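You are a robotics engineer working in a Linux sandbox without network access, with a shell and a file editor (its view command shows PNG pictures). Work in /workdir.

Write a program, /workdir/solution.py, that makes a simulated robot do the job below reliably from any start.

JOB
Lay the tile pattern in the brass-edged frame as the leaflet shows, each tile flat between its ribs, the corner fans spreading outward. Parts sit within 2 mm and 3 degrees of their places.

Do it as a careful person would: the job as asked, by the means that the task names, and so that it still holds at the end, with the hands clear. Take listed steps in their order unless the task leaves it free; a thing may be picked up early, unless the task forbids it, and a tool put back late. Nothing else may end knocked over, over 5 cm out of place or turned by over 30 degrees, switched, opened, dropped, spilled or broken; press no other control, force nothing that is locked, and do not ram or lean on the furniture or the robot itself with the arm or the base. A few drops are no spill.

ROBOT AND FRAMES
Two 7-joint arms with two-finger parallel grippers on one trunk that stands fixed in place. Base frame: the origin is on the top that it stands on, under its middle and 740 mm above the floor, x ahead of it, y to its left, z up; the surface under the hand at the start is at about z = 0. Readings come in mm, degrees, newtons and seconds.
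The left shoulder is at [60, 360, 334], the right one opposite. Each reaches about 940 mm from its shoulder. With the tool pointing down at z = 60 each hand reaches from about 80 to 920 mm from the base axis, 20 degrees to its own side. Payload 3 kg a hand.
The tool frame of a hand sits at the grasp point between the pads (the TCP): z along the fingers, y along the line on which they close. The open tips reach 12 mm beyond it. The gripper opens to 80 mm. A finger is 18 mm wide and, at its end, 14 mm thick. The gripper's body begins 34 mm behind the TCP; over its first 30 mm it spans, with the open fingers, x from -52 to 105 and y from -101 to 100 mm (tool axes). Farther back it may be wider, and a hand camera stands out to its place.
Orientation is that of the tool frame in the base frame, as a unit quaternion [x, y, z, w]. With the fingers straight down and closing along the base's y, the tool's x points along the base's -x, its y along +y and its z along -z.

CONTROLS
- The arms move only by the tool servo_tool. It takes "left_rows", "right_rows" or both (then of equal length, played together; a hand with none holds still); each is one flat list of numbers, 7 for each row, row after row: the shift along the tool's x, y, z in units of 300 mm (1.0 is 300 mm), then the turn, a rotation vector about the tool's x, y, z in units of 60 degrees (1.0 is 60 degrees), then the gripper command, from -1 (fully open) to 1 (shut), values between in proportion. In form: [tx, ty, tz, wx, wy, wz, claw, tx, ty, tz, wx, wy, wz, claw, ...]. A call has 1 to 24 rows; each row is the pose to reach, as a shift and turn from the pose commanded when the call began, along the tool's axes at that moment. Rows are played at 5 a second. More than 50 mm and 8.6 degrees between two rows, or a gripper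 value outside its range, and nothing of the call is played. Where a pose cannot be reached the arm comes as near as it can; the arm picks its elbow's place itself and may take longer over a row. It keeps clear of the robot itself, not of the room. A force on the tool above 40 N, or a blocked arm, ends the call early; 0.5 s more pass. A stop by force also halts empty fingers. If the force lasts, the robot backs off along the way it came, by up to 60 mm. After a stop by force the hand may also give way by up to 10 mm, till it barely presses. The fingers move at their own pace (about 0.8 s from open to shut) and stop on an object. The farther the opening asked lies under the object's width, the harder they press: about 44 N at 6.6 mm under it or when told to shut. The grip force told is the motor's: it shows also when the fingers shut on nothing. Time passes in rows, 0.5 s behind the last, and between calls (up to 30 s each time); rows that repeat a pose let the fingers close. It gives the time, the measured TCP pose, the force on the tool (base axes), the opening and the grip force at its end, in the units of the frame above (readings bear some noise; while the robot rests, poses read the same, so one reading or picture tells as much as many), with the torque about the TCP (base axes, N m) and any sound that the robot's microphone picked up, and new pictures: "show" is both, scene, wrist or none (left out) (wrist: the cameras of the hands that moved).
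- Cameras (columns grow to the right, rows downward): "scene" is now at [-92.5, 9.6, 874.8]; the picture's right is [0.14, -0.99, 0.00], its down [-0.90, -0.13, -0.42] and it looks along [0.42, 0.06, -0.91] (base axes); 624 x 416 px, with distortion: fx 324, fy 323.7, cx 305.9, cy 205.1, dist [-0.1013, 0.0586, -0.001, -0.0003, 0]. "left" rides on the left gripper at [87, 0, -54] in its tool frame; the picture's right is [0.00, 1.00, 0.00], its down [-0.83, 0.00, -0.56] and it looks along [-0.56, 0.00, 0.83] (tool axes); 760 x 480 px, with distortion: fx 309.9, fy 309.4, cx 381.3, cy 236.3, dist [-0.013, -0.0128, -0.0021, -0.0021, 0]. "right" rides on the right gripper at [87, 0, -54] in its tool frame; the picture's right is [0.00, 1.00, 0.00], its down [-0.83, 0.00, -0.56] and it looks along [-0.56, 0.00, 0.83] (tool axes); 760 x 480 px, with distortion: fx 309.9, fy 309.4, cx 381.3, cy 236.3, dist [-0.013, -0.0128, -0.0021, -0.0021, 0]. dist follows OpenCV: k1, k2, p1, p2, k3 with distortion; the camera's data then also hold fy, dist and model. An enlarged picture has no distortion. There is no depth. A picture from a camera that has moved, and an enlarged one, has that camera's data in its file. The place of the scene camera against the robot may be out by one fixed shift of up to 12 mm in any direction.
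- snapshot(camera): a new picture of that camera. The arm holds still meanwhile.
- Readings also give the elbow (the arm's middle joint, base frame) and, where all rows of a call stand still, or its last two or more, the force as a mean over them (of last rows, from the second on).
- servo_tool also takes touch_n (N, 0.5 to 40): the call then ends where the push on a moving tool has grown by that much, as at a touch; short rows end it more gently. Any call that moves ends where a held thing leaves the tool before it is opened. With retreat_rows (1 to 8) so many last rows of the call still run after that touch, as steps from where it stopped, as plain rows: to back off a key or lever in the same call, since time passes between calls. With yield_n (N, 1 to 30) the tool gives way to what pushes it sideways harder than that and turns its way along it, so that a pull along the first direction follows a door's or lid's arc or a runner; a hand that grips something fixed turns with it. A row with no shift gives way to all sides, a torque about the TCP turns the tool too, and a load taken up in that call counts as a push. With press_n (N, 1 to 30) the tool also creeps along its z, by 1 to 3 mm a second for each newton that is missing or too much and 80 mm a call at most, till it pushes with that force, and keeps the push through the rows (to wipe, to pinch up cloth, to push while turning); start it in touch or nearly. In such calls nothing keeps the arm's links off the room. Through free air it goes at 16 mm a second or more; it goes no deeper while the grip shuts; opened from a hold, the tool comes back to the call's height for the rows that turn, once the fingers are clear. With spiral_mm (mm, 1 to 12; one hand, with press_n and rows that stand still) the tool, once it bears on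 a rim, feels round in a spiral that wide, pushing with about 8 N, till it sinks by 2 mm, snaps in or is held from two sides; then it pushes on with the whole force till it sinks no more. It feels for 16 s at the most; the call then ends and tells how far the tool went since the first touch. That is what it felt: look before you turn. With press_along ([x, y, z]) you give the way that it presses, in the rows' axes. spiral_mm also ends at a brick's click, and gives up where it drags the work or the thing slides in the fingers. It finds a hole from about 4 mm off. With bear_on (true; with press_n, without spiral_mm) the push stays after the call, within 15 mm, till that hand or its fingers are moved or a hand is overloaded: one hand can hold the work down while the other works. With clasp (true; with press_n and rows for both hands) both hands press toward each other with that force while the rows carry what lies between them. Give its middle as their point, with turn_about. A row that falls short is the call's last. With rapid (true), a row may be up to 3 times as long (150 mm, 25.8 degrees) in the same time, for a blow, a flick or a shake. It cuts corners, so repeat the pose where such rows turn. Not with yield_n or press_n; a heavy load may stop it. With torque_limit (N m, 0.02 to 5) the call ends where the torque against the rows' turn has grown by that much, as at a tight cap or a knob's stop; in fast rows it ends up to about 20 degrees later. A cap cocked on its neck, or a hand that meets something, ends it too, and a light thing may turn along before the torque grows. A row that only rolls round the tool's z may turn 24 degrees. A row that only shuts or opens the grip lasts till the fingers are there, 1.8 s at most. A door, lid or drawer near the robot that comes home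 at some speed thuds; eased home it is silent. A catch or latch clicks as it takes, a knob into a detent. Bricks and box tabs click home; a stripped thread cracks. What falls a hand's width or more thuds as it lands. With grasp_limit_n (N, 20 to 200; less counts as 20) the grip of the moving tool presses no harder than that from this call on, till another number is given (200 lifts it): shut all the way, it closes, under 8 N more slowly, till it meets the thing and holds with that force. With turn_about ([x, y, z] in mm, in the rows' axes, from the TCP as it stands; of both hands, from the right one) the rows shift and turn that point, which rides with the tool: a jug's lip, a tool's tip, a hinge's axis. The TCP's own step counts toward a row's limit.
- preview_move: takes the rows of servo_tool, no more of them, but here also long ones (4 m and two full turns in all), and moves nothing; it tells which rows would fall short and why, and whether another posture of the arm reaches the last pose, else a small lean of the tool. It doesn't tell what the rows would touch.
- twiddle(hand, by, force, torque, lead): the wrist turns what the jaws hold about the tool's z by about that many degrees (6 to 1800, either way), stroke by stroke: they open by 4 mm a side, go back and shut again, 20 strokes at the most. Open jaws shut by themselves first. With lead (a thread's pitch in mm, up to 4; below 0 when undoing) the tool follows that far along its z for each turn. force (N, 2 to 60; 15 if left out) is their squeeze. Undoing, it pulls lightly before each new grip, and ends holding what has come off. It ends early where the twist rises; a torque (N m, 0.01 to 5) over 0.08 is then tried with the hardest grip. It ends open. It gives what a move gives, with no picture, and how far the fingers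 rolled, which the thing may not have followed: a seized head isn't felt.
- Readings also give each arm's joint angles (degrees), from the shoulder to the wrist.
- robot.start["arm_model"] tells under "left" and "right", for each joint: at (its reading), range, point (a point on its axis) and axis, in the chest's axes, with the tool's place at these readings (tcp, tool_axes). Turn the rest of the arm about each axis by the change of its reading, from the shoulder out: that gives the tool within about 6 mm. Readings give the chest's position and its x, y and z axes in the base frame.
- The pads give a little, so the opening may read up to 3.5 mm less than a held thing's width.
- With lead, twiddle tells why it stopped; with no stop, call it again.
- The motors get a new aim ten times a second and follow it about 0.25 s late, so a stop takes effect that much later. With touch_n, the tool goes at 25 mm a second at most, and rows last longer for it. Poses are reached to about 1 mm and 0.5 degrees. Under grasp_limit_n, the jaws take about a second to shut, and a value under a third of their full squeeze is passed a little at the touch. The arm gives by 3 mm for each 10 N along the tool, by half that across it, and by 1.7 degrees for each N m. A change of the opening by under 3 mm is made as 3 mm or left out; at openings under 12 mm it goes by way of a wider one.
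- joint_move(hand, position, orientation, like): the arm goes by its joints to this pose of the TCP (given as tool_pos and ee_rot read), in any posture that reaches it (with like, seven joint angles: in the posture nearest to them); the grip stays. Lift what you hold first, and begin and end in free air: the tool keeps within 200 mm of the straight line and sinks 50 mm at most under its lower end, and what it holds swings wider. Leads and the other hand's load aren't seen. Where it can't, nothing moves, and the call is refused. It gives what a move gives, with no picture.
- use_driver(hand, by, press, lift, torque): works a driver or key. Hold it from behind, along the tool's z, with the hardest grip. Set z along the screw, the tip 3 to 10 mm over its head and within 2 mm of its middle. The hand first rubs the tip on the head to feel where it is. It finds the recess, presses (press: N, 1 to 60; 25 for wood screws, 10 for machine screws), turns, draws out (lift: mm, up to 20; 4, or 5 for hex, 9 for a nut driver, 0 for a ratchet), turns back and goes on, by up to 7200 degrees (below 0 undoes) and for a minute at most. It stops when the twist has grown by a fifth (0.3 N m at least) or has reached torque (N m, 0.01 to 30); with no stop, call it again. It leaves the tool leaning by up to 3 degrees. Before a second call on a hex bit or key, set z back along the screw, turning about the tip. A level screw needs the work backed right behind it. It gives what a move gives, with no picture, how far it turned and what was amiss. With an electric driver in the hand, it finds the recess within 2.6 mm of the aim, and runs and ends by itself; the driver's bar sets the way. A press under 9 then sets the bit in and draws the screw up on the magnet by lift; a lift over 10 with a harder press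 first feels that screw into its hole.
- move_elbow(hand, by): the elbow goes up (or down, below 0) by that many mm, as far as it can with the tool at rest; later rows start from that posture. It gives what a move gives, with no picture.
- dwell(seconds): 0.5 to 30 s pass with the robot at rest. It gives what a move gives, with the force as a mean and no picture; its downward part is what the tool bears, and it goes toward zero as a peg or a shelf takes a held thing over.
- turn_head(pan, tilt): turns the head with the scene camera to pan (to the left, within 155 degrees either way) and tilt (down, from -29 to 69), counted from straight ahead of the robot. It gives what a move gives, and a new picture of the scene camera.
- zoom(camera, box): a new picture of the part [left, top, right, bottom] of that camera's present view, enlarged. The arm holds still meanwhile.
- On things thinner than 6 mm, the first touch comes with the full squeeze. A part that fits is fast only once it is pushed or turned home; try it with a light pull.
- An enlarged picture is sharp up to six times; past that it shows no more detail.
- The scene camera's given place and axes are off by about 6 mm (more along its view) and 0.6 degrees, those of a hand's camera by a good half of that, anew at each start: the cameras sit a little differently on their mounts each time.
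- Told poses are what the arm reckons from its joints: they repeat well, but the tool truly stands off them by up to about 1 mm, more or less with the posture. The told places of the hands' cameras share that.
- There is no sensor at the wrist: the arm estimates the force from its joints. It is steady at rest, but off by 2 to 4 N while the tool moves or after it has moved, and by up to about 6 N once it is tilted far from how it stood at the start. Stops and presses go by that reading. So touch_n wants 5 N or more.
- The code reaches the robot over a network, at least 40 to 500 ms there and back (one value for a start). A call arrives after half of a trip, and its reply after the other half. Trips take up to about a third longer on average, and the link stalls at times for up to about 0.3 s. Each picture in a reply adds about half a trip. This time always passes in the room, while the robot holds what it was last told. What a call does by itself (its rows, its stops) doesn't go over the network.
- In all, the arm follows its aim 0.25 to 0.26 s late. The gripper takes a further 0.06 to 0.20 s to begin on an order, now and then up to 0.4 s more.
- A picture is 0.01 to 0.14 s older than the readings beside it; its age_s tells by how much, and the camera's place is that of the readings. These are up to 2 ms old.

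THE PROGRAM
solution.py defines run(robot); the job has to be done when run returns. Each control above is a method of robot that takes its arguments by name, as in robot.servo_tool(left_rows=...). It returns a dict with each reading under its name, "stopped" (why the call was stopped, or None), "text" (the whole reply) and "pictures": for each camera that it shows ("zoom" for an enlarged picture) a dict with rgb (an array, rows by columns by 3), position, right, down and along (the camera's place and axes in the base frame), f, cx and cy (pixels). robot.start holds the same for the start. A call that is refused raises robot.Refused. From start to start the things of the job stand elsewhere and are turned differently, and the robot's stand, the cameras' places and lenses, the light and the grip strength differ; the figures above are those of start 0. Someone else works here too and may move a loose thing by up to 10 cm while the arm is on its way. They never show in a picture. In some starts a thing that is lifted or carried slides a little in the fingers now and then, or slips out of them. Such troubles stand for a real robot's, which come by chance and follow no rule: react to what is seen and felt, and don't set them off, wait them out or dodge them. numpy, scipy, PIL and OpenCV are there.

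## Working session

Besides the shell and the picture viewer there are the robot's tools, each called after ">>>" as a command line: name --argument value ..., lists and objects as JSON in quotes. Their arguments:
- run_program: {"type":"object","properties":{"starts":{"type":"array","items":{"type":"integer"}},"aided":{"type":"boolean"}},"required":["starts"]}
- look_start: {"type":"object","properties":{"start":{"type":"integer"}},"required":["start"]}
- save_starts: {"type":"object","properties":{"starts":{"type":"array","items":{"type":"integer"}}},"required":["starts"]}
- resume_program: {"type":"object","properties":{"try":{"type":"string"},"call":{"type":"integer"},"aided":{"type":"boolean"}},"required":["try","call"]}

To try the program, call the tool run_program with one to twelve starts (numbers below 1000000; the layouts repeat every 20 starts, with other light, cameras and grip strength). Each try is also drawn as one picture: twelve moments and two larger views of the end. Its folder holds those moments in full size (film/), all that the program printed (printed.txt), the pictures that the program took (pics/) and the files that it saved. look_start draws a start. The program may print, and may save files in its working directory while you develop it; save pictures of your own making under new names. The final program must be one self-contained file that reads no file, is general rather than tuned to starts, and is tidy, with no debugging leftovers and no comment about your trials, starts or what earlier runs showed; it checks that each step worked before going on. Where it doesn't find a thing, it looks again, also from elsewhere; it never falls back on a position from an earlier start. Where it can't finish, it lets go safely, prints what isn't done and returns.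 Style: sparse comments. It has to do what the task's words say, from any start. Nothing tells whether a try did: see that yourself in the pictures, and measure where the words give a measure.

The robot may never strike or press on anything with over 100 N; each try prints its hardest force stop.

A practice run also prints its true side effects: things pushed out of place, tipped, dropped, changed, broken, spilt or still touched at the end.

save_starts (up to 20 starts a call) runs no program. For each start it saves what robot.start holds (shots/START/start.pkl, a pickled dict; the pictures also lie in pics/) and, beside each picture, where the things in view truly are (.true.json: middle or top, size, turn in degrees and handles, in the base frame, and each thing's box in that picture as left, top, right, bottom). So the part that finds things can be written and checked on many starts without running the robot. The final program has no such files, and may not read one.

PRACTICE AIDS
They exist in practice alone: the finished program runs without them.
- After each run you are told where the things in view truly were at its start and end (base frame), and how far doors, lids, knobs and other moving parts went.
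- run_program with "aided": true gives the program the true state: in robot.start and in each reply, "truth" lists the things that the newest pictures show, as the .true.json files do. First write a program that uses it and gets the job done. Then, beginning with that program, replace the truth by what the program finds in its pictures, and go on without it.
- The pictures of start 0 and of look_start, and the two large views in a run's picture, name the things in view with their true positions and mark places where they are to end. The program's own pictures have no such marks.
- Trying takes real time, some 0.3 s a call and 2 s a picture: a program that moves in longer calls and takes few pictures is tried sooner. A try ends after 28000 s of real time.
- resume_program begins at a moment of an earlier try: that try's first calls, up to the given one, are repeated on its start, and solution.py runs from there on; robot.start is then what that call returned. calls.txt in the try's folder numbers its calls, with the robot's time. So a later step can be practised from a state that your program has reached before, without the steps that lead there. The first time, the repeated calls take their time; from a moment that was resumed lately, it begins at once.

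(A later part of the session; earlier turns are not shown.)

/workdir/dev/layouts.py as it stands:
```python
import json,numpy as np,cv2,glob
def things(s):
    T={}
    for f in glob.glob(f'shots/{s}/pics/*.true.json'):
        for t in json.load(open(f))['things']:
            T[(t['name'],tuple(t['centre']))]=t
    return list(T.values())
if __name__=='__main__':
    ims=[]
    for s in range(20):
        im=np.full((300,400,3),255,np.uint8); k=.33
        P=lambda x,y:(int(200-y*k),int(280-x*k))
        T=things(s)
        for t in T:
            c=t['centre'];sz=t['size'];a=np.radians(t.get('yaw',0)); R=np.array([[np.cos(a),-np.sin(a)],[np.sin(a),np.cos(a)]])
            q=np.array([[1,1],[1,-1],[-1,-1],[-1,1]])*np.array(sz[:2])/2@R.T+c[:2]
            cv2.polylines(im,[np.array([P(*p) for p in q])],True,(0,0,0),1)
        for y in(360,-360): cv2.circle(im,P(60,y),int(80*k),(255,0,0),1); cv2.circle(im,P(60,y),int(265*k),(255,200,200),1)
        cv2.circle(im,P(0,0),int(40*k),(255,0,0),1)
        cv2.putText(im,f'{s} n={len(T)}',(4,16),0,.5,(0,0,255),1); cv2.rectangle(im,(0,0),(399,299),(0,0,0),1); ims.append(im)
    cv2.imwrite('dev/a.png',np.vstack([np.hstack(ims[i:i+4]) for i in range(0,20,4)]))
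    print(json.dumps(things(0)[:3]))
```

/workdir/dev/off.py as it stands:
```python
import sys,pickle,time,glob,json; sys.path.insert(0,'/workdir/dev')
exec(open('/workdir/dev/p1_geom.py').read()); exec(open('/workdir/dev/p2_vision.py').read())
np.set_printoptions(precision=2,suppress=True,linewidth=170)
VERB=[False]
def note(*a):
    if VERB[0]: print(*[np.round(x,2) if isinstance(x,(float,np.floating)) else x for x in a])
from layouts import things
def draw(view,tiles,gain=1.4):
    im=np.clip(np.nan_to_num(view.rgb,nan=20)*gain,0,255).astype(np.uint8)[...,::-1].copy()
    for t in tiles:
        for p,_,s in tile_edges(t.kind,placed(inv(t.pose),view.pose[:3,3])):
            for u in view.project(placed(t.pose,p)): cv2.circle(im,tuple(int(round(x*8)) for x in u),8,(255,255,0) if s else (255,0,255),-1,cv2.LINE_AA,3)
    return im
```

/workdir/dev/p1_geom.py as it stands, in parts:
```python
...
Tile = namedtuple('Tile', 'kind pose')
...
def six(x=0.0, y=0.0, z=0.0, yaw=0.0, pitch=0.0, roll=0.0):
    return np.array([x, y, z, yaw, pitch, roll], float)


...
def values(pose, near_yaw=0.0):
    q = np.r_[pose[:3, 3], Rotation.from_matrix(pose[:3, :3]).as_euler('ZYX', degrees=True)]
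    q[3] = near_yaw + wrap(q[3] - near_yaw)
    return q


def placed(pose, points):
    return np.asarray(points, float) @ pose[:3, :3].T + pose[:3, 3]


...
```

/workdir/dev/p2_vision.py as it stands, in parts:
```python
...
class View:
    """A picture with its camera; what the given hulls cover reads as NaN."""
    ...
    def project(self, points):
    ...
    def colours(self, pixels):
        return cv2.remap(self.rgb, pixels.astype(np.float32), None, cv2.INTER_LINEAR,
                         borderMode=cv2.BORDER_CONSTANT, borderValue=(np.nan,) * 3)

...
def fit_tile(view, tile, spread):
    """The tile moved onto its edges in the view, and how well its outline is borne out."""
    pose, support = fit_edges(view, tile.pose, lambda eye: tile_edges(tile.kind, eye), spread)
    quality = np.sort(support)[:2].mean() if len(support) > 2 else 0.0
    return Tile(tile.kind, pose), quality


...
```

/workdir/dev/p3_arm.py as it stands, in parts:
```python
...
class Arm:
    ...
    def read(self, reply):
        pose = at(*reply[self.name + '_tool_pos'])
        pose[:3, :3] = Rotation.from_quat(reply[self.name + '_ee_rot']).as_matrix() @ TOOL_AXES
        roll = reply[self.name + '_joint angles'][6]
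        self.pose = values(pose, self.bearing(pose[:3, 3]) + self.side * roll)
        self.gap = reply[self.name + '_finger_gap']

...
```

```bash
cd /workdir; grep -v cand runs/011_start3/log.txt | cut -c1-220; cat runs/011_start3/printed.txt | tail
```

```text
3 leaflet [568.81   9.32   0.     0.52   0.     0.  ] 0.86 [0.72 0.79 0.79]
4 calib 1 [0. 0. 0. 0. 0. 0.] [416.79   6.09   0.     0.67   0.     0.  ] 351.0 0.67
34 calib 1 [0. 0. 0. 0. 0. 0.] [409.32  -7.97   0.    -0.11   0.     0.  ] 140.0 0.3
34 calib 10 [  3.2   -2.08 -12.65  -0.3   -0.04  -0.62] [406.19  -0.33   0.     0.15   0.     0.  ] 170.1 0.55
36   STOP stopped in row 16 (left hand): the force on the tool changed by as much as was asked; the commanded pose now lies on the row's line, as far along as the tool got
36 bed left 25.2
37 calib 1 [  3.33   5.63 -12.11   0.47   0.14  -0.27] [406.19  -0.33   0.     0.15   0.     0.  ] 357.0 0.22
37 leaflet [558.58   1.36   0.     0.     0.     0.  ] 0.9 [0.72 0.79 0.79]
69 calib 1 [0. 0. 0. 0. 0. 0.] [408.36  -0.4    0.     0.47   0.     0.  ] 225.0 1.14
69 calib 10 [-0.05 -2.11 -2.57  0.27  0.08 -0.06] [405.77  -0.06   0.    -0.02   0.     0.  ] 174.5 0.45
71   STOP stopped in row 16 (right hand): the force on the tool changed by as much as was asked; the commanded pose now lies on the row's line, as far along as the tool got
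71 bed right 24.6
72 calib 1 [  2.54   5.81 -12.21   0.54   0.17  -0.27] [405.98  -0.19   0.     0.07   0.     0.  ] 357.0 0.22
72 leaflet [558.37   0.83   0.    -0.     0.     0.  ] 0.9 [0.72 0.79 0.79]
75 leaflet [557.27  -0.01   0.     0.     0.     0.  ] 0.99 [0.71 0.77 0.81]
80 PLAN Pocket(kind='flower', x=0, y=0, yaw=0) left [473.81 252.77  12.3    0.63   0.     0.  ] 0.15 9.99
82 hover flower [-0.83  0.42  0.   -1.82  0.    0.  ] 0.53
85   STOP stopped in row 13 (left hand): the force on the tool changed by as much as was asked; the commanded pose now lies on the row's line, as far along as the tool got
85 table 0.1
92 grip 38.8 [  0.37   0.09 -21.3    0.     0.     0.23]
93 held [  0.69   0.6  -22.38   0.22   0.     0.23] 0.55
97 held [  0.53   0.43 -22.56   0.85  -0.36   0.49] 0.66
104 aim [-0.51  0.33 -0.13  0.22  0.24 -0.26]
105   STOP stopped in row 6 (left hand): the force on the tool changed by as much as was asked; the commanded pose now lies on the row's line, as far along as the tool got
105 down 0.9 -1.73 [0.59 0.23 0.11]
110   STOP stopped in row 11 (left hand): the force on the tool changed by as much as was asked; the commanded pose now lies on the row's line, as far along as the tool got
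110 press 0.1
115 PLAN Pocket(kind='green', x=-44, y=22, yaw=90) right [ 410.71 -253.73   12.3    73.3     0.      0.  ] 89.98 8.69
118 hover green [-0.74  0.31  0.    0.17  0.    0.  ] 0.55
121   STOP stopped in row 12 (right hand): the force on the tool changed by as much as was asked; the commanded pose now lies on the row's line, as far along as the tool got
121 table -0.1
123 grip 39.0 [  0.18  -0.05 -21.6    0.    -0.18  -0.14]
124 held [  0.34  -0.29 -22.11  -0.14  -0.18  -0.14] 0.53
128 held [  0.51  -0.16 -22.06   0.18  -0.48  -0.27] 0.64
135 aim [ 0.22 -0.27 -0.34 -0.03 -0.25  0.03]
136   STOP stopped in row 8 (right hand): the force on the tool changed by as much as was asked; the commanded pose now lies on the row's line, as far along as the tool got
136 down 0.0 -2.24 [-0.58 -0.47 -0.03]
141   STOP stopped in row 9 (right hand): the force on the tool changed by as much as was asked; the commanded pose now lies on the row's line, as far along as the tool got
141 press 0.1
145 PLAN Pocket(kind='green', x=44, y=-22, yaw=90) right [294.8  181.8   12.3  109.72   0.     0.  ] 89.98 9.43
147 hover green [0.21 0.39 0.   0.4  0.   0.  ] 0.55
151   STOP stopped in row 13 (right hand): the force on the tool changed by as much as was asked; the commanded pose now lies on the row's line, as far along as the tool got
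151 table 0.0
155 grip 39.0 [  0.28  -0.05 -21.4   -0.     0.6   -0.14]
156 held [  0.22   0.03 -21.71   0.04   0.6   -0.14] 0.62
160 held [  0.98   0.14 -22.14  -0.01   0.06  -0.12] 0.6
162 aim [-0.15  0.13  0.14  0.07  0.35 -0.12]
163   STOP stopped in row 8 (right hand): the force on the tool changed by as much as was asked; the commanded pose now lies on the row's line, as far along as the tool got
163 down -0.3 -2.16 [-0.35 -0.17  0.07]
168   STOP stopped in row 11 (right hand): the force on the tool changed by as much as was asked; the commanded pose now lies on the row's line, as far along as the tool got
168 press -0.1
173   preview row 11, 12, 13, 14 (row 11: the arm would meet the robot's body; short by 30.0 mm and 135.0 degrees; another posture of the arm reaches the last pose)
175   preview row 10, 11, 12, 13, 14 (row 10: joint 7 at its end (1 is at the shoulder); short by 19.0 mm and 104.0 degrees; another posture of the arm reaches the last pose)
177 PLAN Pocket(kind='cream', x=-22, y=-44, yaw=0) left [414.17 208.17  12.3  -92.84   0.     0.  ] 0.15 11.37
180 hover cream [-0.37  0.17  0.   -0.54  0.    0.  ] 0.62
182   STOP stopped in row 12 (left hand): the force on the tool changed by as much as was asked; the commanded pose now lies on the row's line, as far along as the tool got
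182 table -0.2
187 grip 39.0 [  0.08  -0.   -21.1  180.    -0.32   0.01]
188 held [   0.23    0.43  -21.96 -179.92   -0.32    0.01] 0.59
192 held [   0.1     0.5   -21.7  -179.77   -0.12    0.08] 0.56
199 aim [ 0.26  0.48 -0.    0.15  0.22  0.31]
200   STOP stopped in row 6 (left hand): the force on the tool changed by as much as was asked; the commanded pose now lies on the row's line, as far along as the tool got
200 down 0.3 -2.6 [0.26 0.68 0.04]
205   STOP stopped in row 9 (left hand): the force on the tool changed by as much as was asked; the commanded pose now lies on the row's line, as far along as the tool got
205 press -0.1
209 PLAN Pocket(kind='cream', x=22, y=44, yaw=0) left [ 306.65 -197.1    12.3    31.57    0.      0.  ] 0.15 12.59
211 hover cream [-1.4   2.13  0.   -0.1   0.    0.  ] 0.58
214   STOP stopped in row 6 (left hand): the force on the tool changed by as much as was asked; the commanded pose now lies on the row's line, as far along as the tool got
215   STOP stopped in row 8 (left hand): the force on the tool changed by as much as was asked; the commanded pose now lies on the row's line, as far along as the tool got
215 table 0.3
221 grip 39.0 [ -0.12   0.   -21.4    0.     0.     0.  ]
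222 held [ -0.47   0.44 -22.27   0.01   0.     0.  ] 0.58
226 held [ -0.34   0.23 -22.3    0.16  -0.06  -0.16] 0.58
233 aim [ 0.43 -0.07  0.1  -0.23 -0.05  0.27]
234   STOP stopped in row 7 (left hand): the force on the tool changed by as much as was asked; the commanded pose now lies on the row's line, as far along as the tool got
234 down -0.4 -2.0 [ 0.53  0.23 -0.23]
239   STOP stopped in row 12 (left hand): the force on the tool changed by as much as was asked; the commanded pose now lies on the row's line, as far along as the tool got
239 press -0.1
244 PLAN Pocket(kind='border', x=0, y=-82, yaw=0) right [ 400.13 -402.6    12.3     1.19    0.      0.  ] -0.02 9.44
246 hover border [-0.98 -0.69  0.    0.37  0.    0.  ] 0.56
249   STOP stopped in row 15 (right hand): the force on the tool changed by as much as was asked; the commanded pose now lies on the row's line, as far along as the tool got
249 table -0.1
253 grip 27.1 [ -0.08  -0.09 -21.4    0.    -0.45  -0.24]
254 held [ -0.03  -0.02 -21.72  -0.06  -0.46  -0.24] 0.6
258 held [  0.53  -0.09 -22.06  -0.24  -1.93  -0.01] 0.59
263 aim [ 0.06 -0.07  0.27 -0.13 -0.13 -0.22]
264   STOP stopped in row 8 (right hand): the force on the tool changed by as much as was asked; the commanded pose now lies on the row's line, as far along as the tool got
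264 down 0.2 -2.23 [ 0.56  0.33 -0.12]
269   STOP stopped in row 10 (right hand): the force on the tool changed by as much as was asked; the commanded pose now lies on the row's line, as far along as the tool got
269 press -0.1
274 PLAN Pocket(kind='border', x=0, y=82, yaw=0) left [ 317.67 -352.8    12.3     0.99    0.      0.  ] 0.15 11.65
277 hover border [-0.7  -0.68  0.    0.34  0.    0.  ] 0.62
279   STOP stopped in row 11 (left hand): the force on the tool changed by as much as was asked; the commanded pose now lies on the row's line, as far along as the tool got
279 table 0.8
285 grip 27.1 [  0.32   0.08 -21.2   -0.    -0.12   0.23]
286 held [ -0.3    0.4  -22.16   0.05  -0.12   0.23] 0.62
290 held [  0.17   0.42 -21.41   0.05  -1.11   0.32] 0.62
297 aim [ 0.51 -0.33  0.51 -0.13 -0.04  0.02]
298   STOP stopped in row 7 (left hand): the force on the tool changed by as much as was asked; the commanded pose now lies on the row's line, as far along as the tool got
298 down 0.0 -2.89 [ 0.11 -0.33 -0.13]
303   STOP stopped in row 9 (left hand): the force on the tool changed by as much as was asked; the commanded pose now lies on the row's line, as far along as the tool got
303 press -0.2
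308 PLAN Pocket(kind='border', x=-82, y=0, yaw=90) right [359.27 306.68  12.3   11.98   0.     0.  ] 89.98 15.66
311 hover border [-0.64 -0.01  0.   -0.48  0.    0.  ] 0.58
315   STOP stopped in row 14 (right hand): the force on the tool changed by as much as was asked; the commanded pose now lies on the row's line, as far along as the tool got
315 table 0.2
318 grip 27.1 [ -0.19   0.   -21.1    0.     0.11   0.01]
319 held [ -0.04  -0.17 -21.75  -0.09   0.11   0.01] 0.62
323 held [  0.03  -0.02 -21.64   0.08  -0.47   0.15] 0.65
326 aim [ 0.2   0.21 -0.16 -0.02  0.07 -0.07]
327   STOP stopped in row 6 (right hand): the force on the tool changed by as much as was asked; the commanded pose now lies on the row's line, as far along as the tool got
327 down -0.1 -2.66 [-0.1  -0.09 -0.02]
332   STOP stopped in row 7 (right hand): the force on the tool changed by as much as was asked; the commanded pose now lies on the row's line, as far along as the tool got
332 press -0.1
336 PLAN Pocket(kind='border', x=82, y=0, yaw=90) right [359.45 306.6   12.3   12.01   0.     0.  ] 89.98 15.99
338 hover border [-1.28  3.82  0.   -1.04  0.    0.  ] 0.1
338 RETRY the border tile is not where it was
341 leaflet [557.27  -0.02   0.     0.     0.     0.  ] 0.99 [0.72 0.77 0.81]
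346 PLAN Pocket(kind='border', x=82, y=0, yaw=90) right [314.45 374.65  12.3    6.5    0.     0.  ] 89.98 17.92
349 hover border [-0.29  0.64  0.   -0.32  0.    0.  ] 0.57
352   STOP stopped in row 15 (right hand): the force on the tool changed by as much as was asked; the commanded pose now lies on the row's line, as far along as the tool got
352 table 0.2
354 grip 27.1 [  0.    -0.   -21.     0.    -0.11  -0.01]
355 held [ -0.36   0.01 -21.34   0.02  -0.11  -0.01] 0.59
359 held [ -0.35   0.03 -21.57  -0.05  -0.39  -0.36] 0.66
365 aim [ 0.24  0.01 -0.14  0.12 -0.18 -0.04]
366   STOP stopped in row 8 (right hand): the force on the tool changed by as much as was asked; the commanded pose now lies on the row's line, as far along as the tool got
366 down -0.2 -2.74 [-0.46  0.11  0.12]
371   STOP stopped in row 9 (right hand): the force on the tool changed by as much as was asked; the commanded pose now lies on the row's line, as far along as the tool got
371 press -0.1
375 PLAN Pocket(kind='corner', x=82, y=-82, yaw=270) right [ 518.88 -285.37   12.3    74.93    0.      0.  ] -0.02 13.57
377 hover corner [-0.44 -0.54  0.    1.3   0.    0.  ] 0.39
380   STOP stopped in row 13 (right hand): the force on the tool changed by as much as was asked; the commanded pose now lies on the row's line, as far along as the tool got
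380 table -0.1
385 grip 26.8 [ -0.     0.03 -21.7  -90.     0.09   0.07]
386 held [ -0.9   -0.99 -21.62 -91.72   0.09   0.07] 0.6
390 held [ -1.51  -0.97 -21.33 -91.22   1.22  -1.1 ] 0.56
392 aim [ 0.23  0.17 -0.37  0.05 -0.28 -0.09]
393   STOP stopped in row 7 (right hand): the force on the tool changed by as much as was asked; the commanded pose now lies on the row's line, as far along as the tool got
393 down 0.3 -2.97 [ 0.33  0.37 -0.06]
398   STOP stopped in row 10 (right hand): the force on the tool changed by as much as was asked; the commanded pose now lies on the row's line, as far along as the tool got
398 press 0.1
402 PLAN Pocket(kind='corner', x=-82, y=82, yaw=90) right [ 598.85 -294.17   12.3    65.06    0.      0.  ] 89.98 14.74
404 hover corner [-1.24  2.23  0.    2.34  0.    0.  ] 0.26
404 RETRY the corner tile is not where it was
406 leaflet [557.26  -0.02   0.     0.01   0.     0.  ] 0.99 [0.71 0.78 0.8 ]
411 PLAN Pocket(kind='corner', x=-82, y=82, yaw=90) right [ 598.9  -294.13   12.3    64.63    0.      0.  ] 89.98 14.81
413 hover corner [-1.34  2.11  0.    2.68  0.    0.  ] 0.26
413 RETRY the corner tile is not where it was
415 leaflet [557.27  -0.02   0.     0.     0.     0.  ] 0.99 [0.71 0.78 0.8 ]
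420 PLAN Pocket(kind='corner', x=-82, y=82, yaw=90) right [ 598.76 -294.29   12.3    65.69    0.      0.  ] 89.98 14.62
422 hover corner [-0.92  2.55  0.    2.75  0.    0.  ] 0.25
422 RETRY the corner tile is not where it was
424 leaflet [557.27  -0.02   0.     0.     0.     0.  ] 0.99 [0.71 0.78 0.81]
429 PLAN Pocket(kind='corner', x=-82, y=82, yaw=90) right [ 598.78 -294.09   12.3    65.93    0.      0.  ] 89.98 14.67
431 hover corner [-1.16  2.33  0.    2.51  0.    0.  ] 0.23
431 RETRY the corner tile is not where it was
433 leaflet [557.27  -0.02   0.     0.     0.     0.  ] 0.99 [0.71 0.78 0.81]
438 PLAN Pocket(kind='corner', x=-82, y=82, yaw=90) right [ 598.72 -294.2    12.3    65.02    0.      0.  ] 89.98 14.72
440 hover corner [-1.15  2.44  0.    3.71  0.    0.  ] 0.21
440 RETRY the corner tile is not where it was
442 leaflet [557.27  -0.01   0.     0.     0.     0.  ] 0.99 [0.71 0.78 0.81]
447 PLAN Pocket(kind='corner', x=-82, y=82, yaw=90) right [ 598.84 -294.15   12.3    64.84    0.      0.  ] 89.98 14.78
449 hover corner [-1.26  2.14  0.    2.56  0.    0.  ] 0.27
449 RETRY the corner tile is not where it was
451 leaflet [557.27  -0.03   0.     0.     0.     0.  ] 0.99 [0.72 0.78 0.8 ]
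456 PLAN Pocket(kind='corner', x=-82, y=82, yaw=90) right [ 598.87 -294.08   12.3    64.3     0.      0.  ] 89.98 14.88
458 hover corner [-1.44  2.38  0.    3.09  0.    0.  ] 0.25
458 RETRY the corner tile is not where it was
460 leaflet [557.27  -0.03   0.     0.     0.     0.  ] 0.99 [0.72 0.78 0.8 ]
465 PLAN Pocket(kind='corner', x=-82, y=82, yaw=90) right [ 598.64 -294.1    12.3    64.85    0.      0.  ] 89.98 14.77
467 hover corner [-1.4   2.19  0.    2.6   0.    0.  ] 0.27
467 RETRY the corner tile is not where it was
469 leaflet [557.11  -0.08   0.     0.08   0.     0.  ] 0.99 [0.72 0.78 0.8 ]
474 PLAN Pocket(kind='corner', x=-82, y=82, yaw=90) right [ 598.91 -294.12   12.3    64.38    0.      0.  ] 89.98 14.83
476 hover corner [-1.35  2.41  0.    2.93  0.    0.  ] 0.27
476 RETRY the corner tile is not where it was
478 leaflet [557.23  -0.08   0.     0.02   0.     0.  ] 0.99 [0.72 0.79 0.8 ]
482 END cpu 27.23
```

View /workdir/runs/011_start3/film.png

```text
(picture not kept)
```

```bash
cd /workdir; cat >> dev/off.py <<'E'
def load(run):
    return pickle.load(open(f'/workdir/runs/{run}/rec.pkl','rb'))
def getview(run,src,mount=None):
    p,m,h=src; p=dict(p); f=[f for f in glob.glob(f'/workdir/runs/{run}/pics/{p["_n"]+1:03d}_*.png')][0]
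    p['rgb']=cv2.imread(f)[...,::-1]; return View(p,m if mount is None else mount,h)
def sheet(ims,cols,w=480,out='/workdir/dev/a.png'):
    h=int(w*480/760); ims=[cv2.resize(i,(w,h),interpolation=cv2.INTER_AREA) for i in ims]
    while len(ims)%cols: ims.append(ims[0]*0)
    cv2.imwrite(out,np.vstack([np.hstack(ims[i:i+cols]) for i in range(0,len(ims),cols)]))
def label(im,t): cv2.putText(im,t,(5,24),0,.8,(0,255,255),2); return im
E
ls runs/011_start3/pics | grep png | tr '\n' ' ' | cut -c1-600; cat > dev/t11.py <<'E'
exec(open('/workdir/dev/off.py').read())
run='011_start3'; R=load(run); ims=[]
for r in R:
    if r[0]=='fit' and r[2]!='find_tiles' and r[1] in (82,93,97,188,192,254,258,377,386,390,404,160):
        if r[2]=='pick' and r[5][0]>2: continue
        v=getview(run,r[3]); ims.append(label(draw(v,[Tile(*r[6])],1.6),f'{r[1]} {r[2]} {r[7]:.2f}'))
sheet(ims,3,640)
E
python3 dev/t11.py
```

```text
000_left.png 000_right.png 000_scene.png 004_scene.png 005_zoom.png 009_left.png 012_left.png 015_left.png 019_left.png 022_left.png 026_left.png 029_left.png 033_left.png 036_left.png 039_left.png 050_right.png 053_right.png 056_right.png 060_right.png 063_right.png 067_right.png 070_right.png 074_right.png 077_right.png 080_right.png 088_zoom.png 089_zoom.png 090_zoom.png 091_zoom.png 096_zoom.png 110_zoom.png 114_zoom.png 132_left.png 139_zoom.png 146_zoom.png 150_zoom.png 167_right.png 171_zoom.png 182_zoom.png 186_zoom.png 197_right.png 208_zoom.png 217_zoom.png 221_zoom.png 238_left.png Traceback (most recent call last):
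  File "/workdir/dev/t11.py", line 6, in <module>
    v=getview(run,r[3]); ims.append(label(draw(v,[Tile(*r[6])],1.6),f'{r[1]} {r[2]} {r[7]:.2f}'))
  File "<string>", line 17, in getview
IndexError: list index out of range
```

View /workdir/dev/a.png

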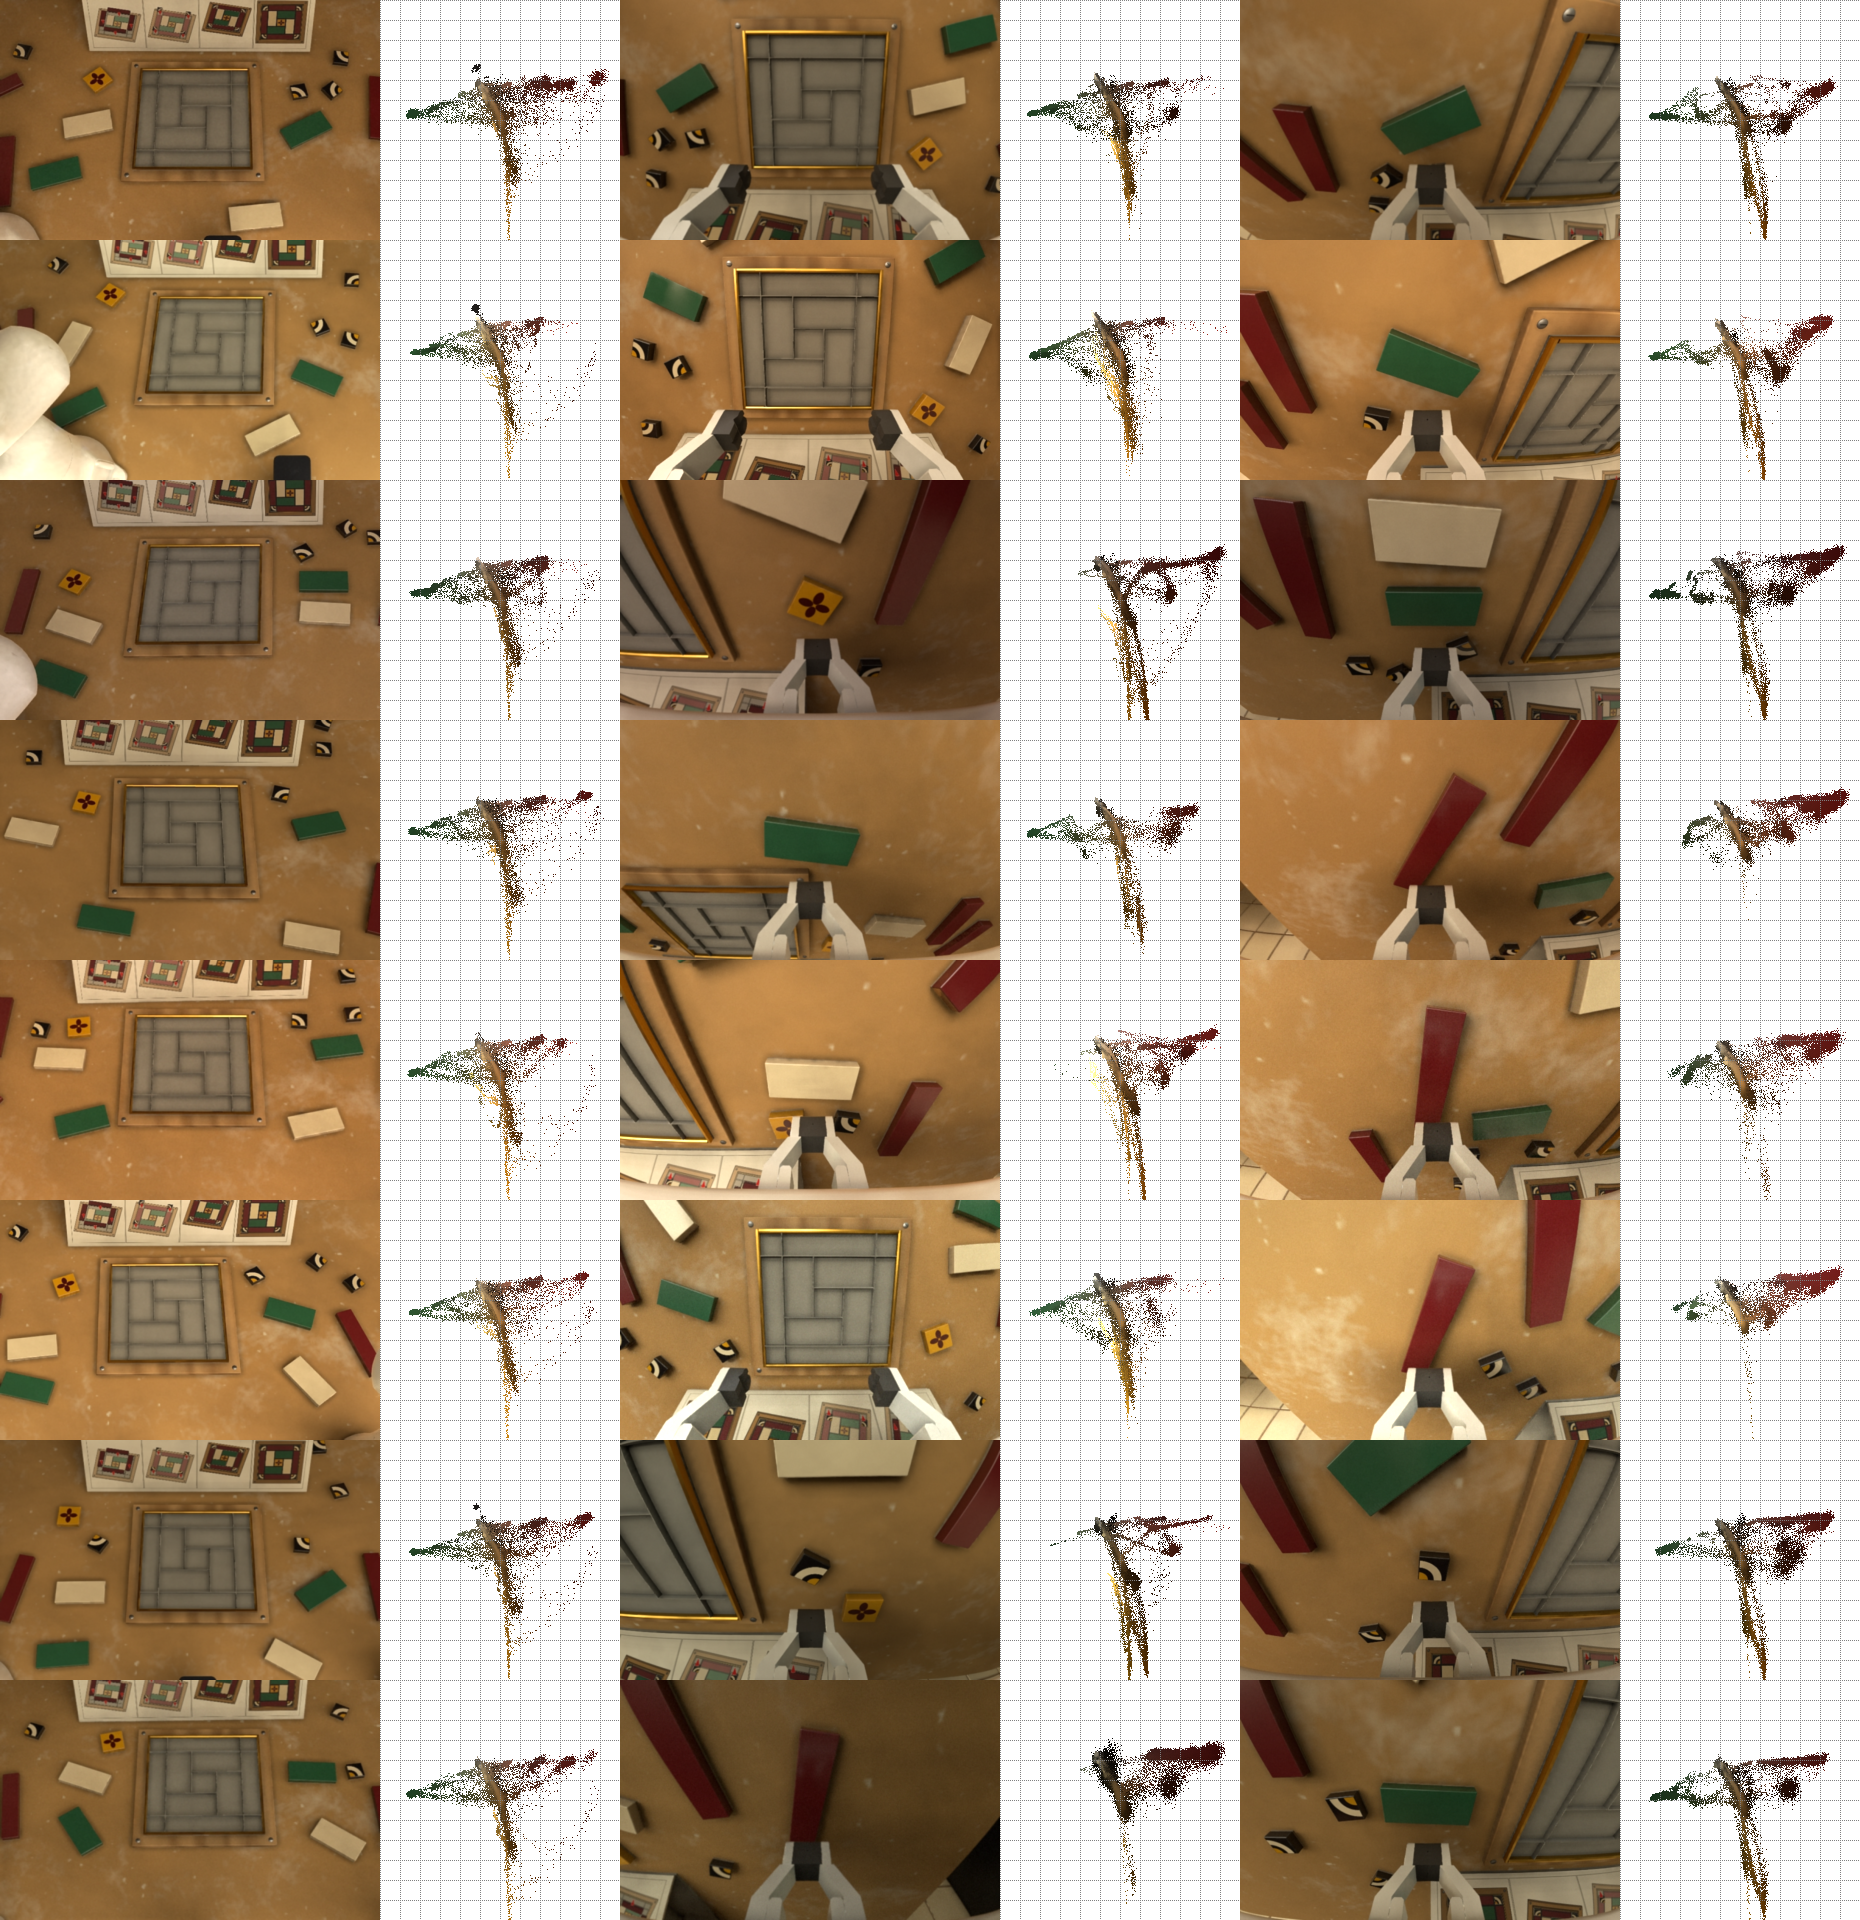

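```bash
cd /workdir; python3 - <<'E'
s=open('dev/off.py').read()
a=s.index("def getview"); b=s.index("def sheet")
s=s[:a]+'''_IDX={}
def picfile(run,p):
    if run not in _IDX:
        n=[r[1] for r in load(run) if r[0]=='call' and r[2] in('zoom','snapshot','turn_head')]
        fs=sorted((f for f in glob.glob(f'/workdir/runs/{run}/pics/*.png') if not f.split('/')[-1].startswith('000')),key=lambda f:int(f.split('/')[-1].split('_')[0]))
        _IDX[run]=dict(zip(n[::-1],fs[::-1]))
    return _IDX[run][p if isinstance(p,int) else p['_n']]
def getview(run,src,mount=None):
    p,m,h=src; p=dict(p)
    p['rgb']=cv2.imread(picfile(run,p))[...,::-1]; return View(p,m if mount is None else mount,h)
'''+s[b:]
open('dev/off.py','w').write(s)
E
python3 dev/t11.py; ls runs/011_start3/pics/*.png | wc -l
```

```text
120
```

View /workdir/dev/a.png

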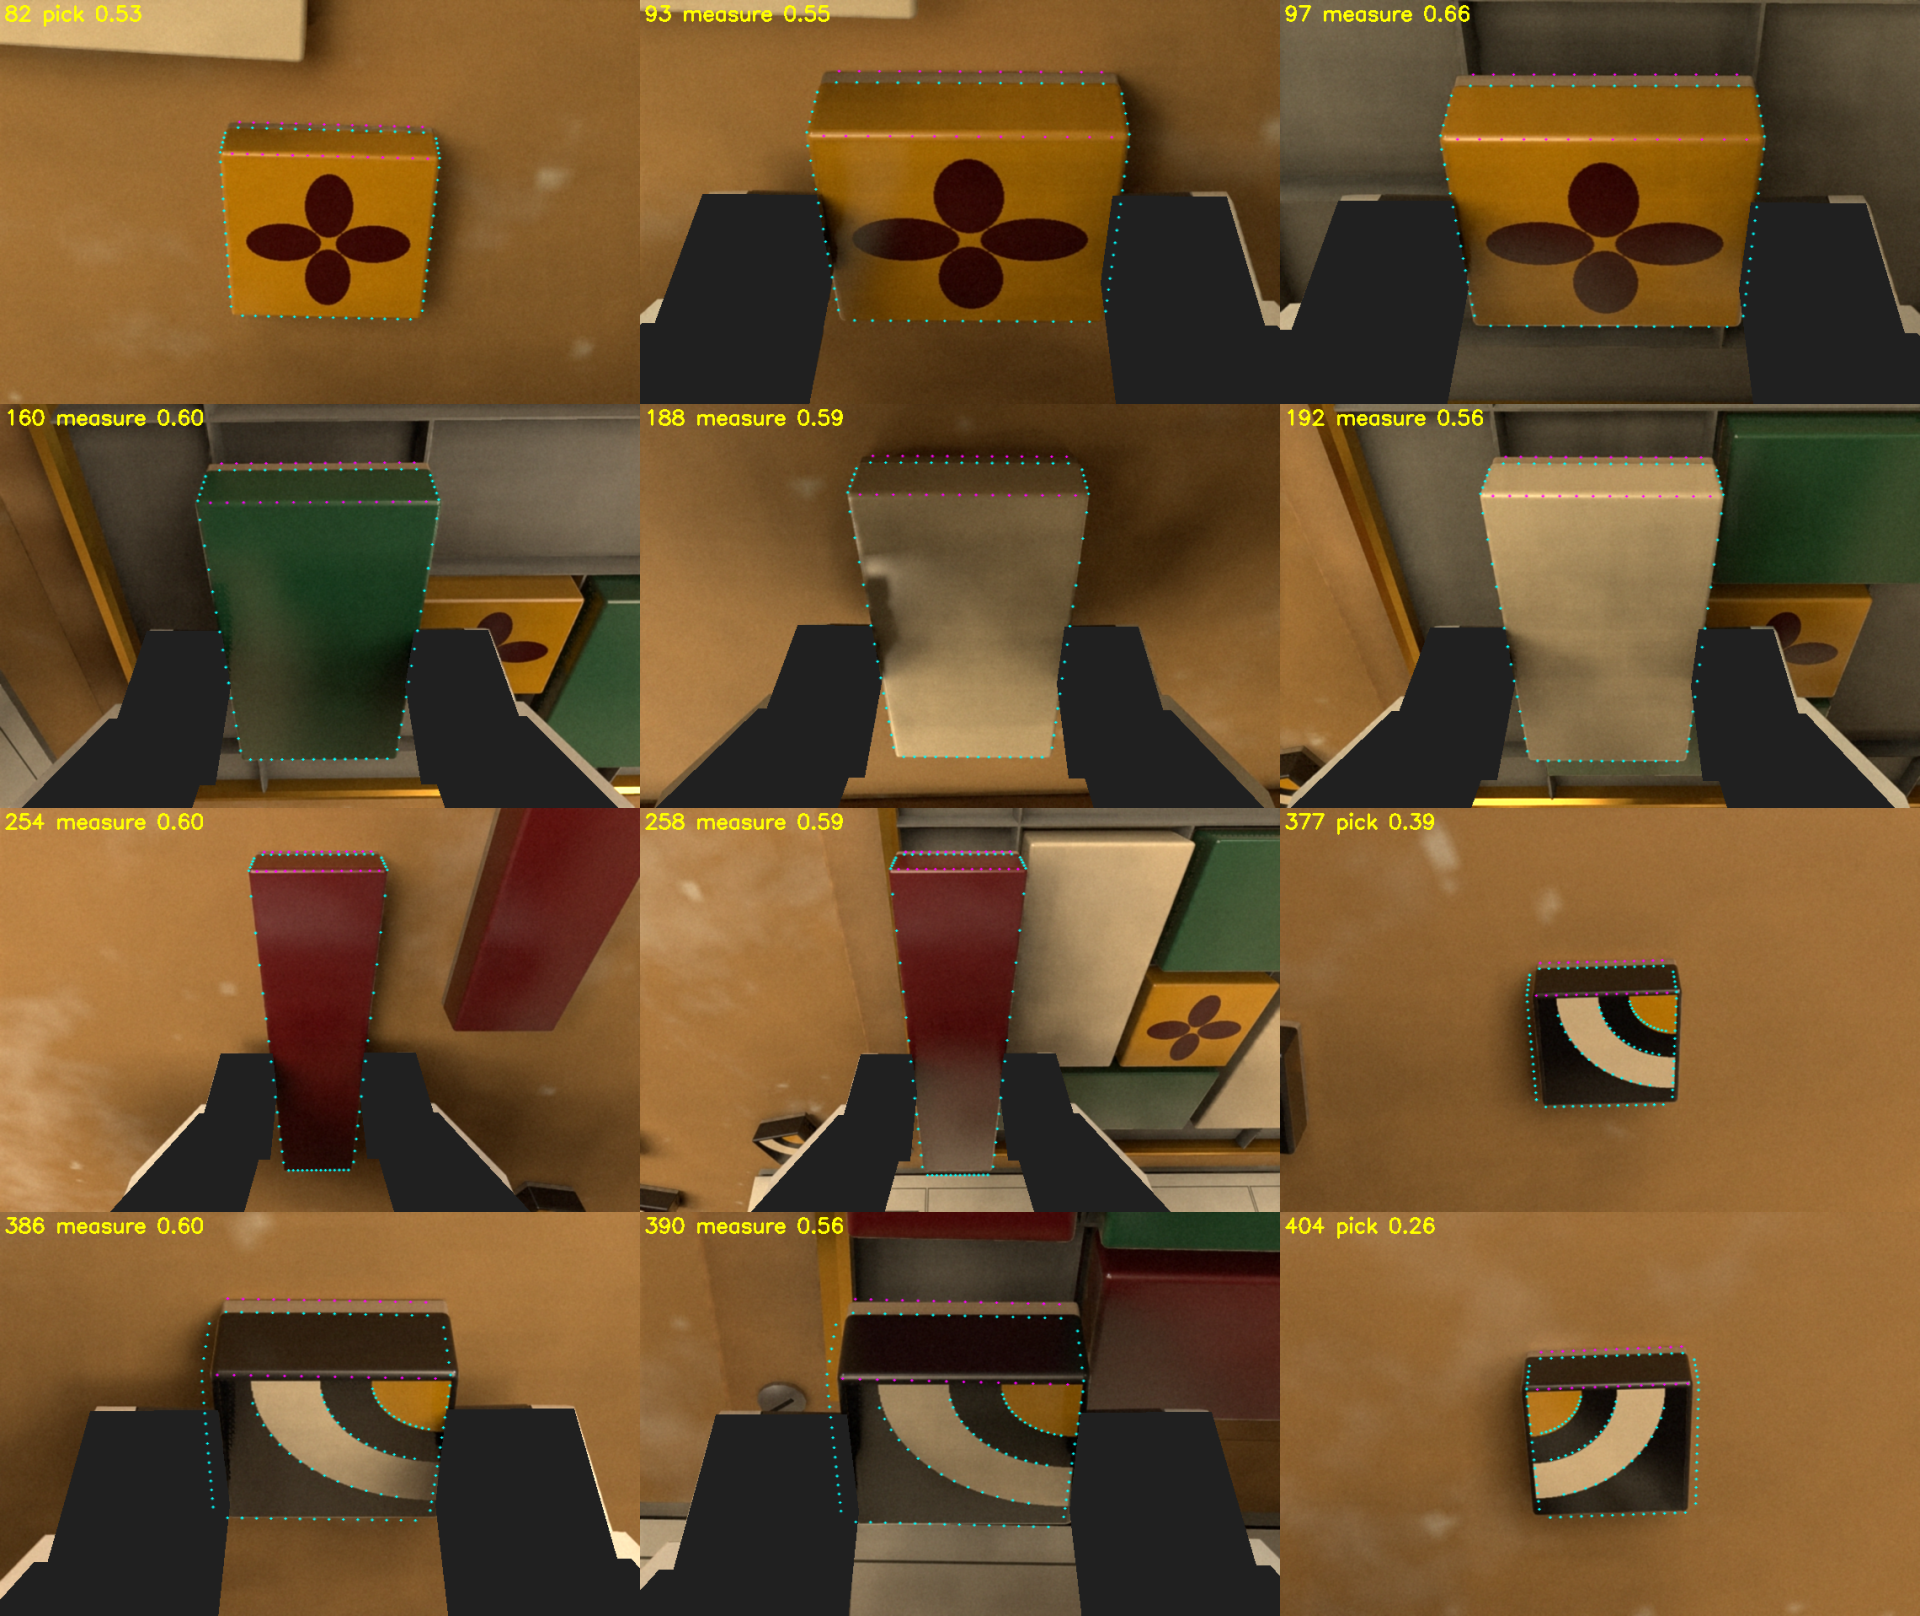

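```bash
cd /workdir; cat > dev/t12.py <<'E'
exec(open('/workdir/dev/off.py').read())
run='011_start3'; R=load(run); ims=[]
FAN_RADII=()
for r in R:
    if r[0]=='fit' and r[2]!='find_tiles' and r[1] in (377,386,390,404,413):
        if r[2]=='pick' and r[5][0]>2: continue
        v=getview(run,r[3]); t,q=fit_tile(v,Tile(*r[6]),six(1,1,.7,1.5)); t,q=fit_tile(v,t,six(.5,.5,.5,.5))
        print(r[1],values(t.pose),q)
        a=np.radians(np.linspace(10,80,30))[:,None]; rr=np.arange(4,27,.05)
        P=np.stack([rr*np.cos(a)-14,rr*np.sin(a)-14,0*rr*a+12],-1); c=np.nan_to_num(v.colours(v.project(placed(t.pose,P)))[...,0])
        g=abs(gaussian_filter1d(c,3,axis=1,order=1)); pts=[]
        for k,r0 in enumerate((9,14.8,22.8)):
            i=np.where(abs(rr-r0)<1.8,g,0).argmax(1); pts.append(P[np.arange(30),i,:2])
        f=least_squares(lambda x:np.concatenate([norm(p-x[:2],axis=1)-x[2+k] for k,p in enumerate(pts)]),[-14,-14,9,15,23],loss='cauchy',f_scale=.1)
        print('   ',f.x,np.median(abs(f.fun)), [np.median(norm(p+13.2,axis=1)).round(2) for p in pts])
E
python3 dev/t12.py; python3 - <<'E'
import pickle,numpy as np
R=pickle.load(open('/workdir/runs/011_start3/rec.pkl','rb'))
last=None
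for r in R:
    if r[0]=='call' and r[2]=='servo_tool' and (r[1]%14==0 or abs(abs(r[4]['left_tool_pos'][1])-700)<3 and abs(abs(r[4]['right_tool_pos'][1])-700)<3):
        print(r[1],np.round(r[4]['left_tool_pos']),np.round(r[4]['left_joint angles']),np.round(r[4]['right_tool_pos']),np.round(r[4]['right_joint angles']))
E
```

```text
377 [ 517.35 -284.87   -1.43  -13.36    0.      0.  ] 0.67854553
    [-13.07 -12.93   8.96  14.73  22.67] 0.014934211807184461 [np.float64(9.23), np.float64(15.01), np.float64(22.94)]
386 [ 518.13 -286.11   -0.44  -14.06    0.      0.  ] 0.0
    [-13.14 -12.83   8.94  14.78  22.65] 0.020720485495669294 [np.float64(9.23), np.float64(15.08), np.float64(22.92)]
390 [486.9  -80.9   29.24 -86.61   1.17  -1.28] 0.0
    [-13.07 -12.61   8.55  14.46  22.5 ] 0.040585594485391674 [np.float64(9.03), np.float64(14.97), np.float64(23.02)]
404 [ 597.52 -294.23   -1.38   66.49    0.      0.  ] 0.6546087
    [-12.97 -13.25   9.06  14.86  22.74] 0.01636588517070159 [np.float64(9.18), np.float64(14.98), np.float64(22.87)]
413 [ 597.61 -294.36   -1.3    66.5     0.      0.  ] 0.669855
    [-13.02 -13.3    9.12  14.91  22.8 ] 0.014979934986701693 [np.float64(9.17), np.float64(14.97), np.float64(22.85)]
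2 [200. 700. 300.] [-36. -35. -31. 153. -20.  60.  18.] [ 199. -699.  301.] [-41. -33. -26. 153. -16.  59.  16.]
39 [199. 699. 300.] [-54. -31. -13. 154.  -8.  57.   9.] [ 200. -699.  300.] [-41. -33. -26. 153. -16.  59.  16.]
56 [199. 699. 300.] [-54. -31. -13. 154.  -8.  57.   9.] [346. -50.  80.] [ 11.  13.  32. 151. -22.  19. -27.]
70 [199. 699. 300.] [-54. -31. -13. 154.  -8.  57.   9.] [406.  -0.  61.] [ 17.  25.  25. 136. -27.  24. -24.]
74 [199. 699. 300.] [-54. -31. -13. 154.  -8.  57.   9.] [ 200. -699.  301.] [-60. -30.  -7. 153.  -4.  57.   6.]
84 [473. 254.  35.] [ -1.  20.  11. 148. -21.  12.  29.] [ 201. -699.  301.] [-60. -30.  -7. 153.  -4.  57.   6.]
98 [406.  -1.  50.] [ 26.  25.  17. 135. -19.  22.  59.] [ 201. -699.  301.] [-60. -30.  -7. 153.  -4.  57.   6.]
113 [198. 698. 302.] [-33. -36. -33. 153. -22.  60.  20.] [ 201. -699.  301.] [-60. -30.  -7. 153.  -4.  57.   6.]
126 [198. 698. 302.] [-33. -36. -33. 153. -22.  60.  20.] [361.  22.  61.] [ 31.  22.  18. 139. -18.  21. -25.]
140 [198. 698. 302.] [-33. -36. -33. 153. -22.  60.  20.] [362.  22.  46.] [ 32.  24.  17. 138. -20.  20. -24.]
154 [198. 698. 302.] [-33. -36. -33. 153. -22.  60.  20.] [294. 182.  22.] [ 45.  40.  20. 115. -27.  29. -25.]
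168 [198. 698. 302.] [-33. -36. -33. 153. -22.  60.  20.] [450. -22.  36.] [ 22.  29.  16. 132. -21.  22. -34.]
172 [198. 698. 302.] [-33. -36. -33. 153. -22.  60.  20.] [ 201. -701.  301.] [-51. -31. -16. 153. -10.  58.  10.]
182 [414. 209.  13.] [ 34.  22.  -5. 154.  23.   4. -87.] [ 201. -700.  301.] [-51. -31. -16. 153. -10.  58.  10.]
196 [384. -45.  42.] [ 80.  30. -25. 131.  31.  25.  30.] [ 201. -701.  301.] [-51. -31. -16. 153. -10.  58.  10.]
210 [ 306. -197.   74.] [ 96.  38. -31. 112.  31.  38.  78.] [ 201. -700.  301.] [-51. -31. -16. 153. -10.  58.  10.]
224 [429.  43.  61.] [ 71.  24. -26. 138.  27.  23.  21.] [ 201. -700.  301.] [-51. -31. -16. 153. -10.  58.  10.]
238 [429.  44.  47.] [ 70.  26. -25. 137.  30.  22.  19.] [ 201. -700.  301.] [-51. -31. -16. 153. -10.  58.  10.]
242 [198. 700. 298.] [ -7. -53. -55. 150. -43.  72.  38.] [ 201. -700.  301.] [-51. -31. -16. 153. -10.  58.  10.]
252 [199. 700. 298.] [ -7. -52. -55. 150. -43.  72.  38.] [ 399. -403.   22.] [ -8.  17.   0. 163.  -1.   1.  -8.]
266 [199. 700. 298.] [ -7. -52. -55. 150. -43.  72.  37.] [405. -82.  48.] [ 28.  19.   9. 146.  -6.  17.  42.]
272 [199. 700. 298.] [ -7. -52. -55. 150. -43.  72.  37.] [ 198. -699.  301.] [-32. -36. -34. 153. -23.  61.  21.]
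280 [ 317. -353.   23.] [73. 63. -4. 66.  4. 51. 70.] [ 198. -699.  301.] [-32. -36. -34. 153. -23.  61.  21.]
294 [407.  82.  42.] [ 44.  20.  -4. 146.   8.  15.  32.] [ 198. -699.  301.] [-32. -36. -34. 153. -23.  61.  21.]
306 [202. 701. 299.] [-20. -41. -45. 152. -31.  64.  28.] [ 198. -699.  301.] [-32. -36. -34. 153. -23.  61.  21.]
322 [202. 701. 299.] [-20. -41. -45. 152. -31.  64.  28.] [323.  -0.  51.] [ 12.  24.  35. 144. -41.  21.  -7.]
340 [202. 701. 299.] [-20. -41. -45. 152. -31.  64.  28.] [ 202. -701.  298.] [-37. -34. -30. 152. -19.  59.  18.]
350 [202. 701. 299.] [-20. -41. -45. 152. -31.  64.  28.] [313. 376.  35.] [ 58.  70.  24.  56. -26.  59.  74.]
364 [202. 701. 299.] [-20. -41. -45. 152. -31.  64.  27.] [488.   0.  42.] [  1.  39.  37. 121. -44.  33. -21.]
378 [202. 701. 299.] [-20. -41. -45. 152. -31.  64.  27.] [ 519. -286.   35.] [-27.  28.  30. 140. -42.  20. -37.]
392 [202. 701. 299.] [-20. -41. -45. 152. -31.  64.  27.] [489. -81.  42.] [ 11.  28.  19. 132. -28.  23.  52.]
405 [202. 701. 299.] [-20. -41. -44. 152. -31.  64.  27.] [ 200. -701.  301.] [-79. -30.  11. 153.   7.  57.  -3.]
414 [202. 701. 299.] [-21. -41. -44. 152. -31.  64.  27.] [ 201. -700.  302.] [-80. -31.  13. 153.   7.  58.  -3.]
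423 [202. 701. 299.] [-21. -41. -44. 152. -31.  64.  27.] [ 201. -700.  302.] [-82. -31.  14. 153.   8.  58.  -4.]
432 [202. 701. 299.] [-21. -41. -44. 152. -31.  64.  27.] [ 201. -700.  302.] [-84. -31.  16. 153.   9.  58.  -5.]
441 [202. 701. 299.] [-21. -41. -44. 152. -31.  64.  27.] [ 201. -700.  301.] [-86. -31.  18. 153.  10.  58.  -6.]
448 [202. 701. 299.] [-21. -41. -44. 152. -31.  64.  27.] [ 598. -294.   73.] [-33.  32.  38. 126. -37.  33. -33.]
450 [202. 701. 299.] [-21. -41. -44. 152. -31.  64.  27.] [ 200. -700.  301.] [-89. -32.  21. 153.  12.  58.  -8.]
459 [202. 701. 299.] [-21. -41. -44. 152. -30.  64.  27.] [ 200. -700.  302.] [-91. -32.  23. 152.  14.  59.  -9.]
468 [202. 701. 299.] [-21. -41. -44. 152. -30.  64.  27.] [ 200. -700.  302.] [-94. -33.  25. 152.  15.  59. -10.]
477 [202. 701. 299.] [-21. -41. -44. 152. -30.  64.  27.] [ 200. -701.  302.] [-98. -34.  29. 152.  18.  59. -12.]
```

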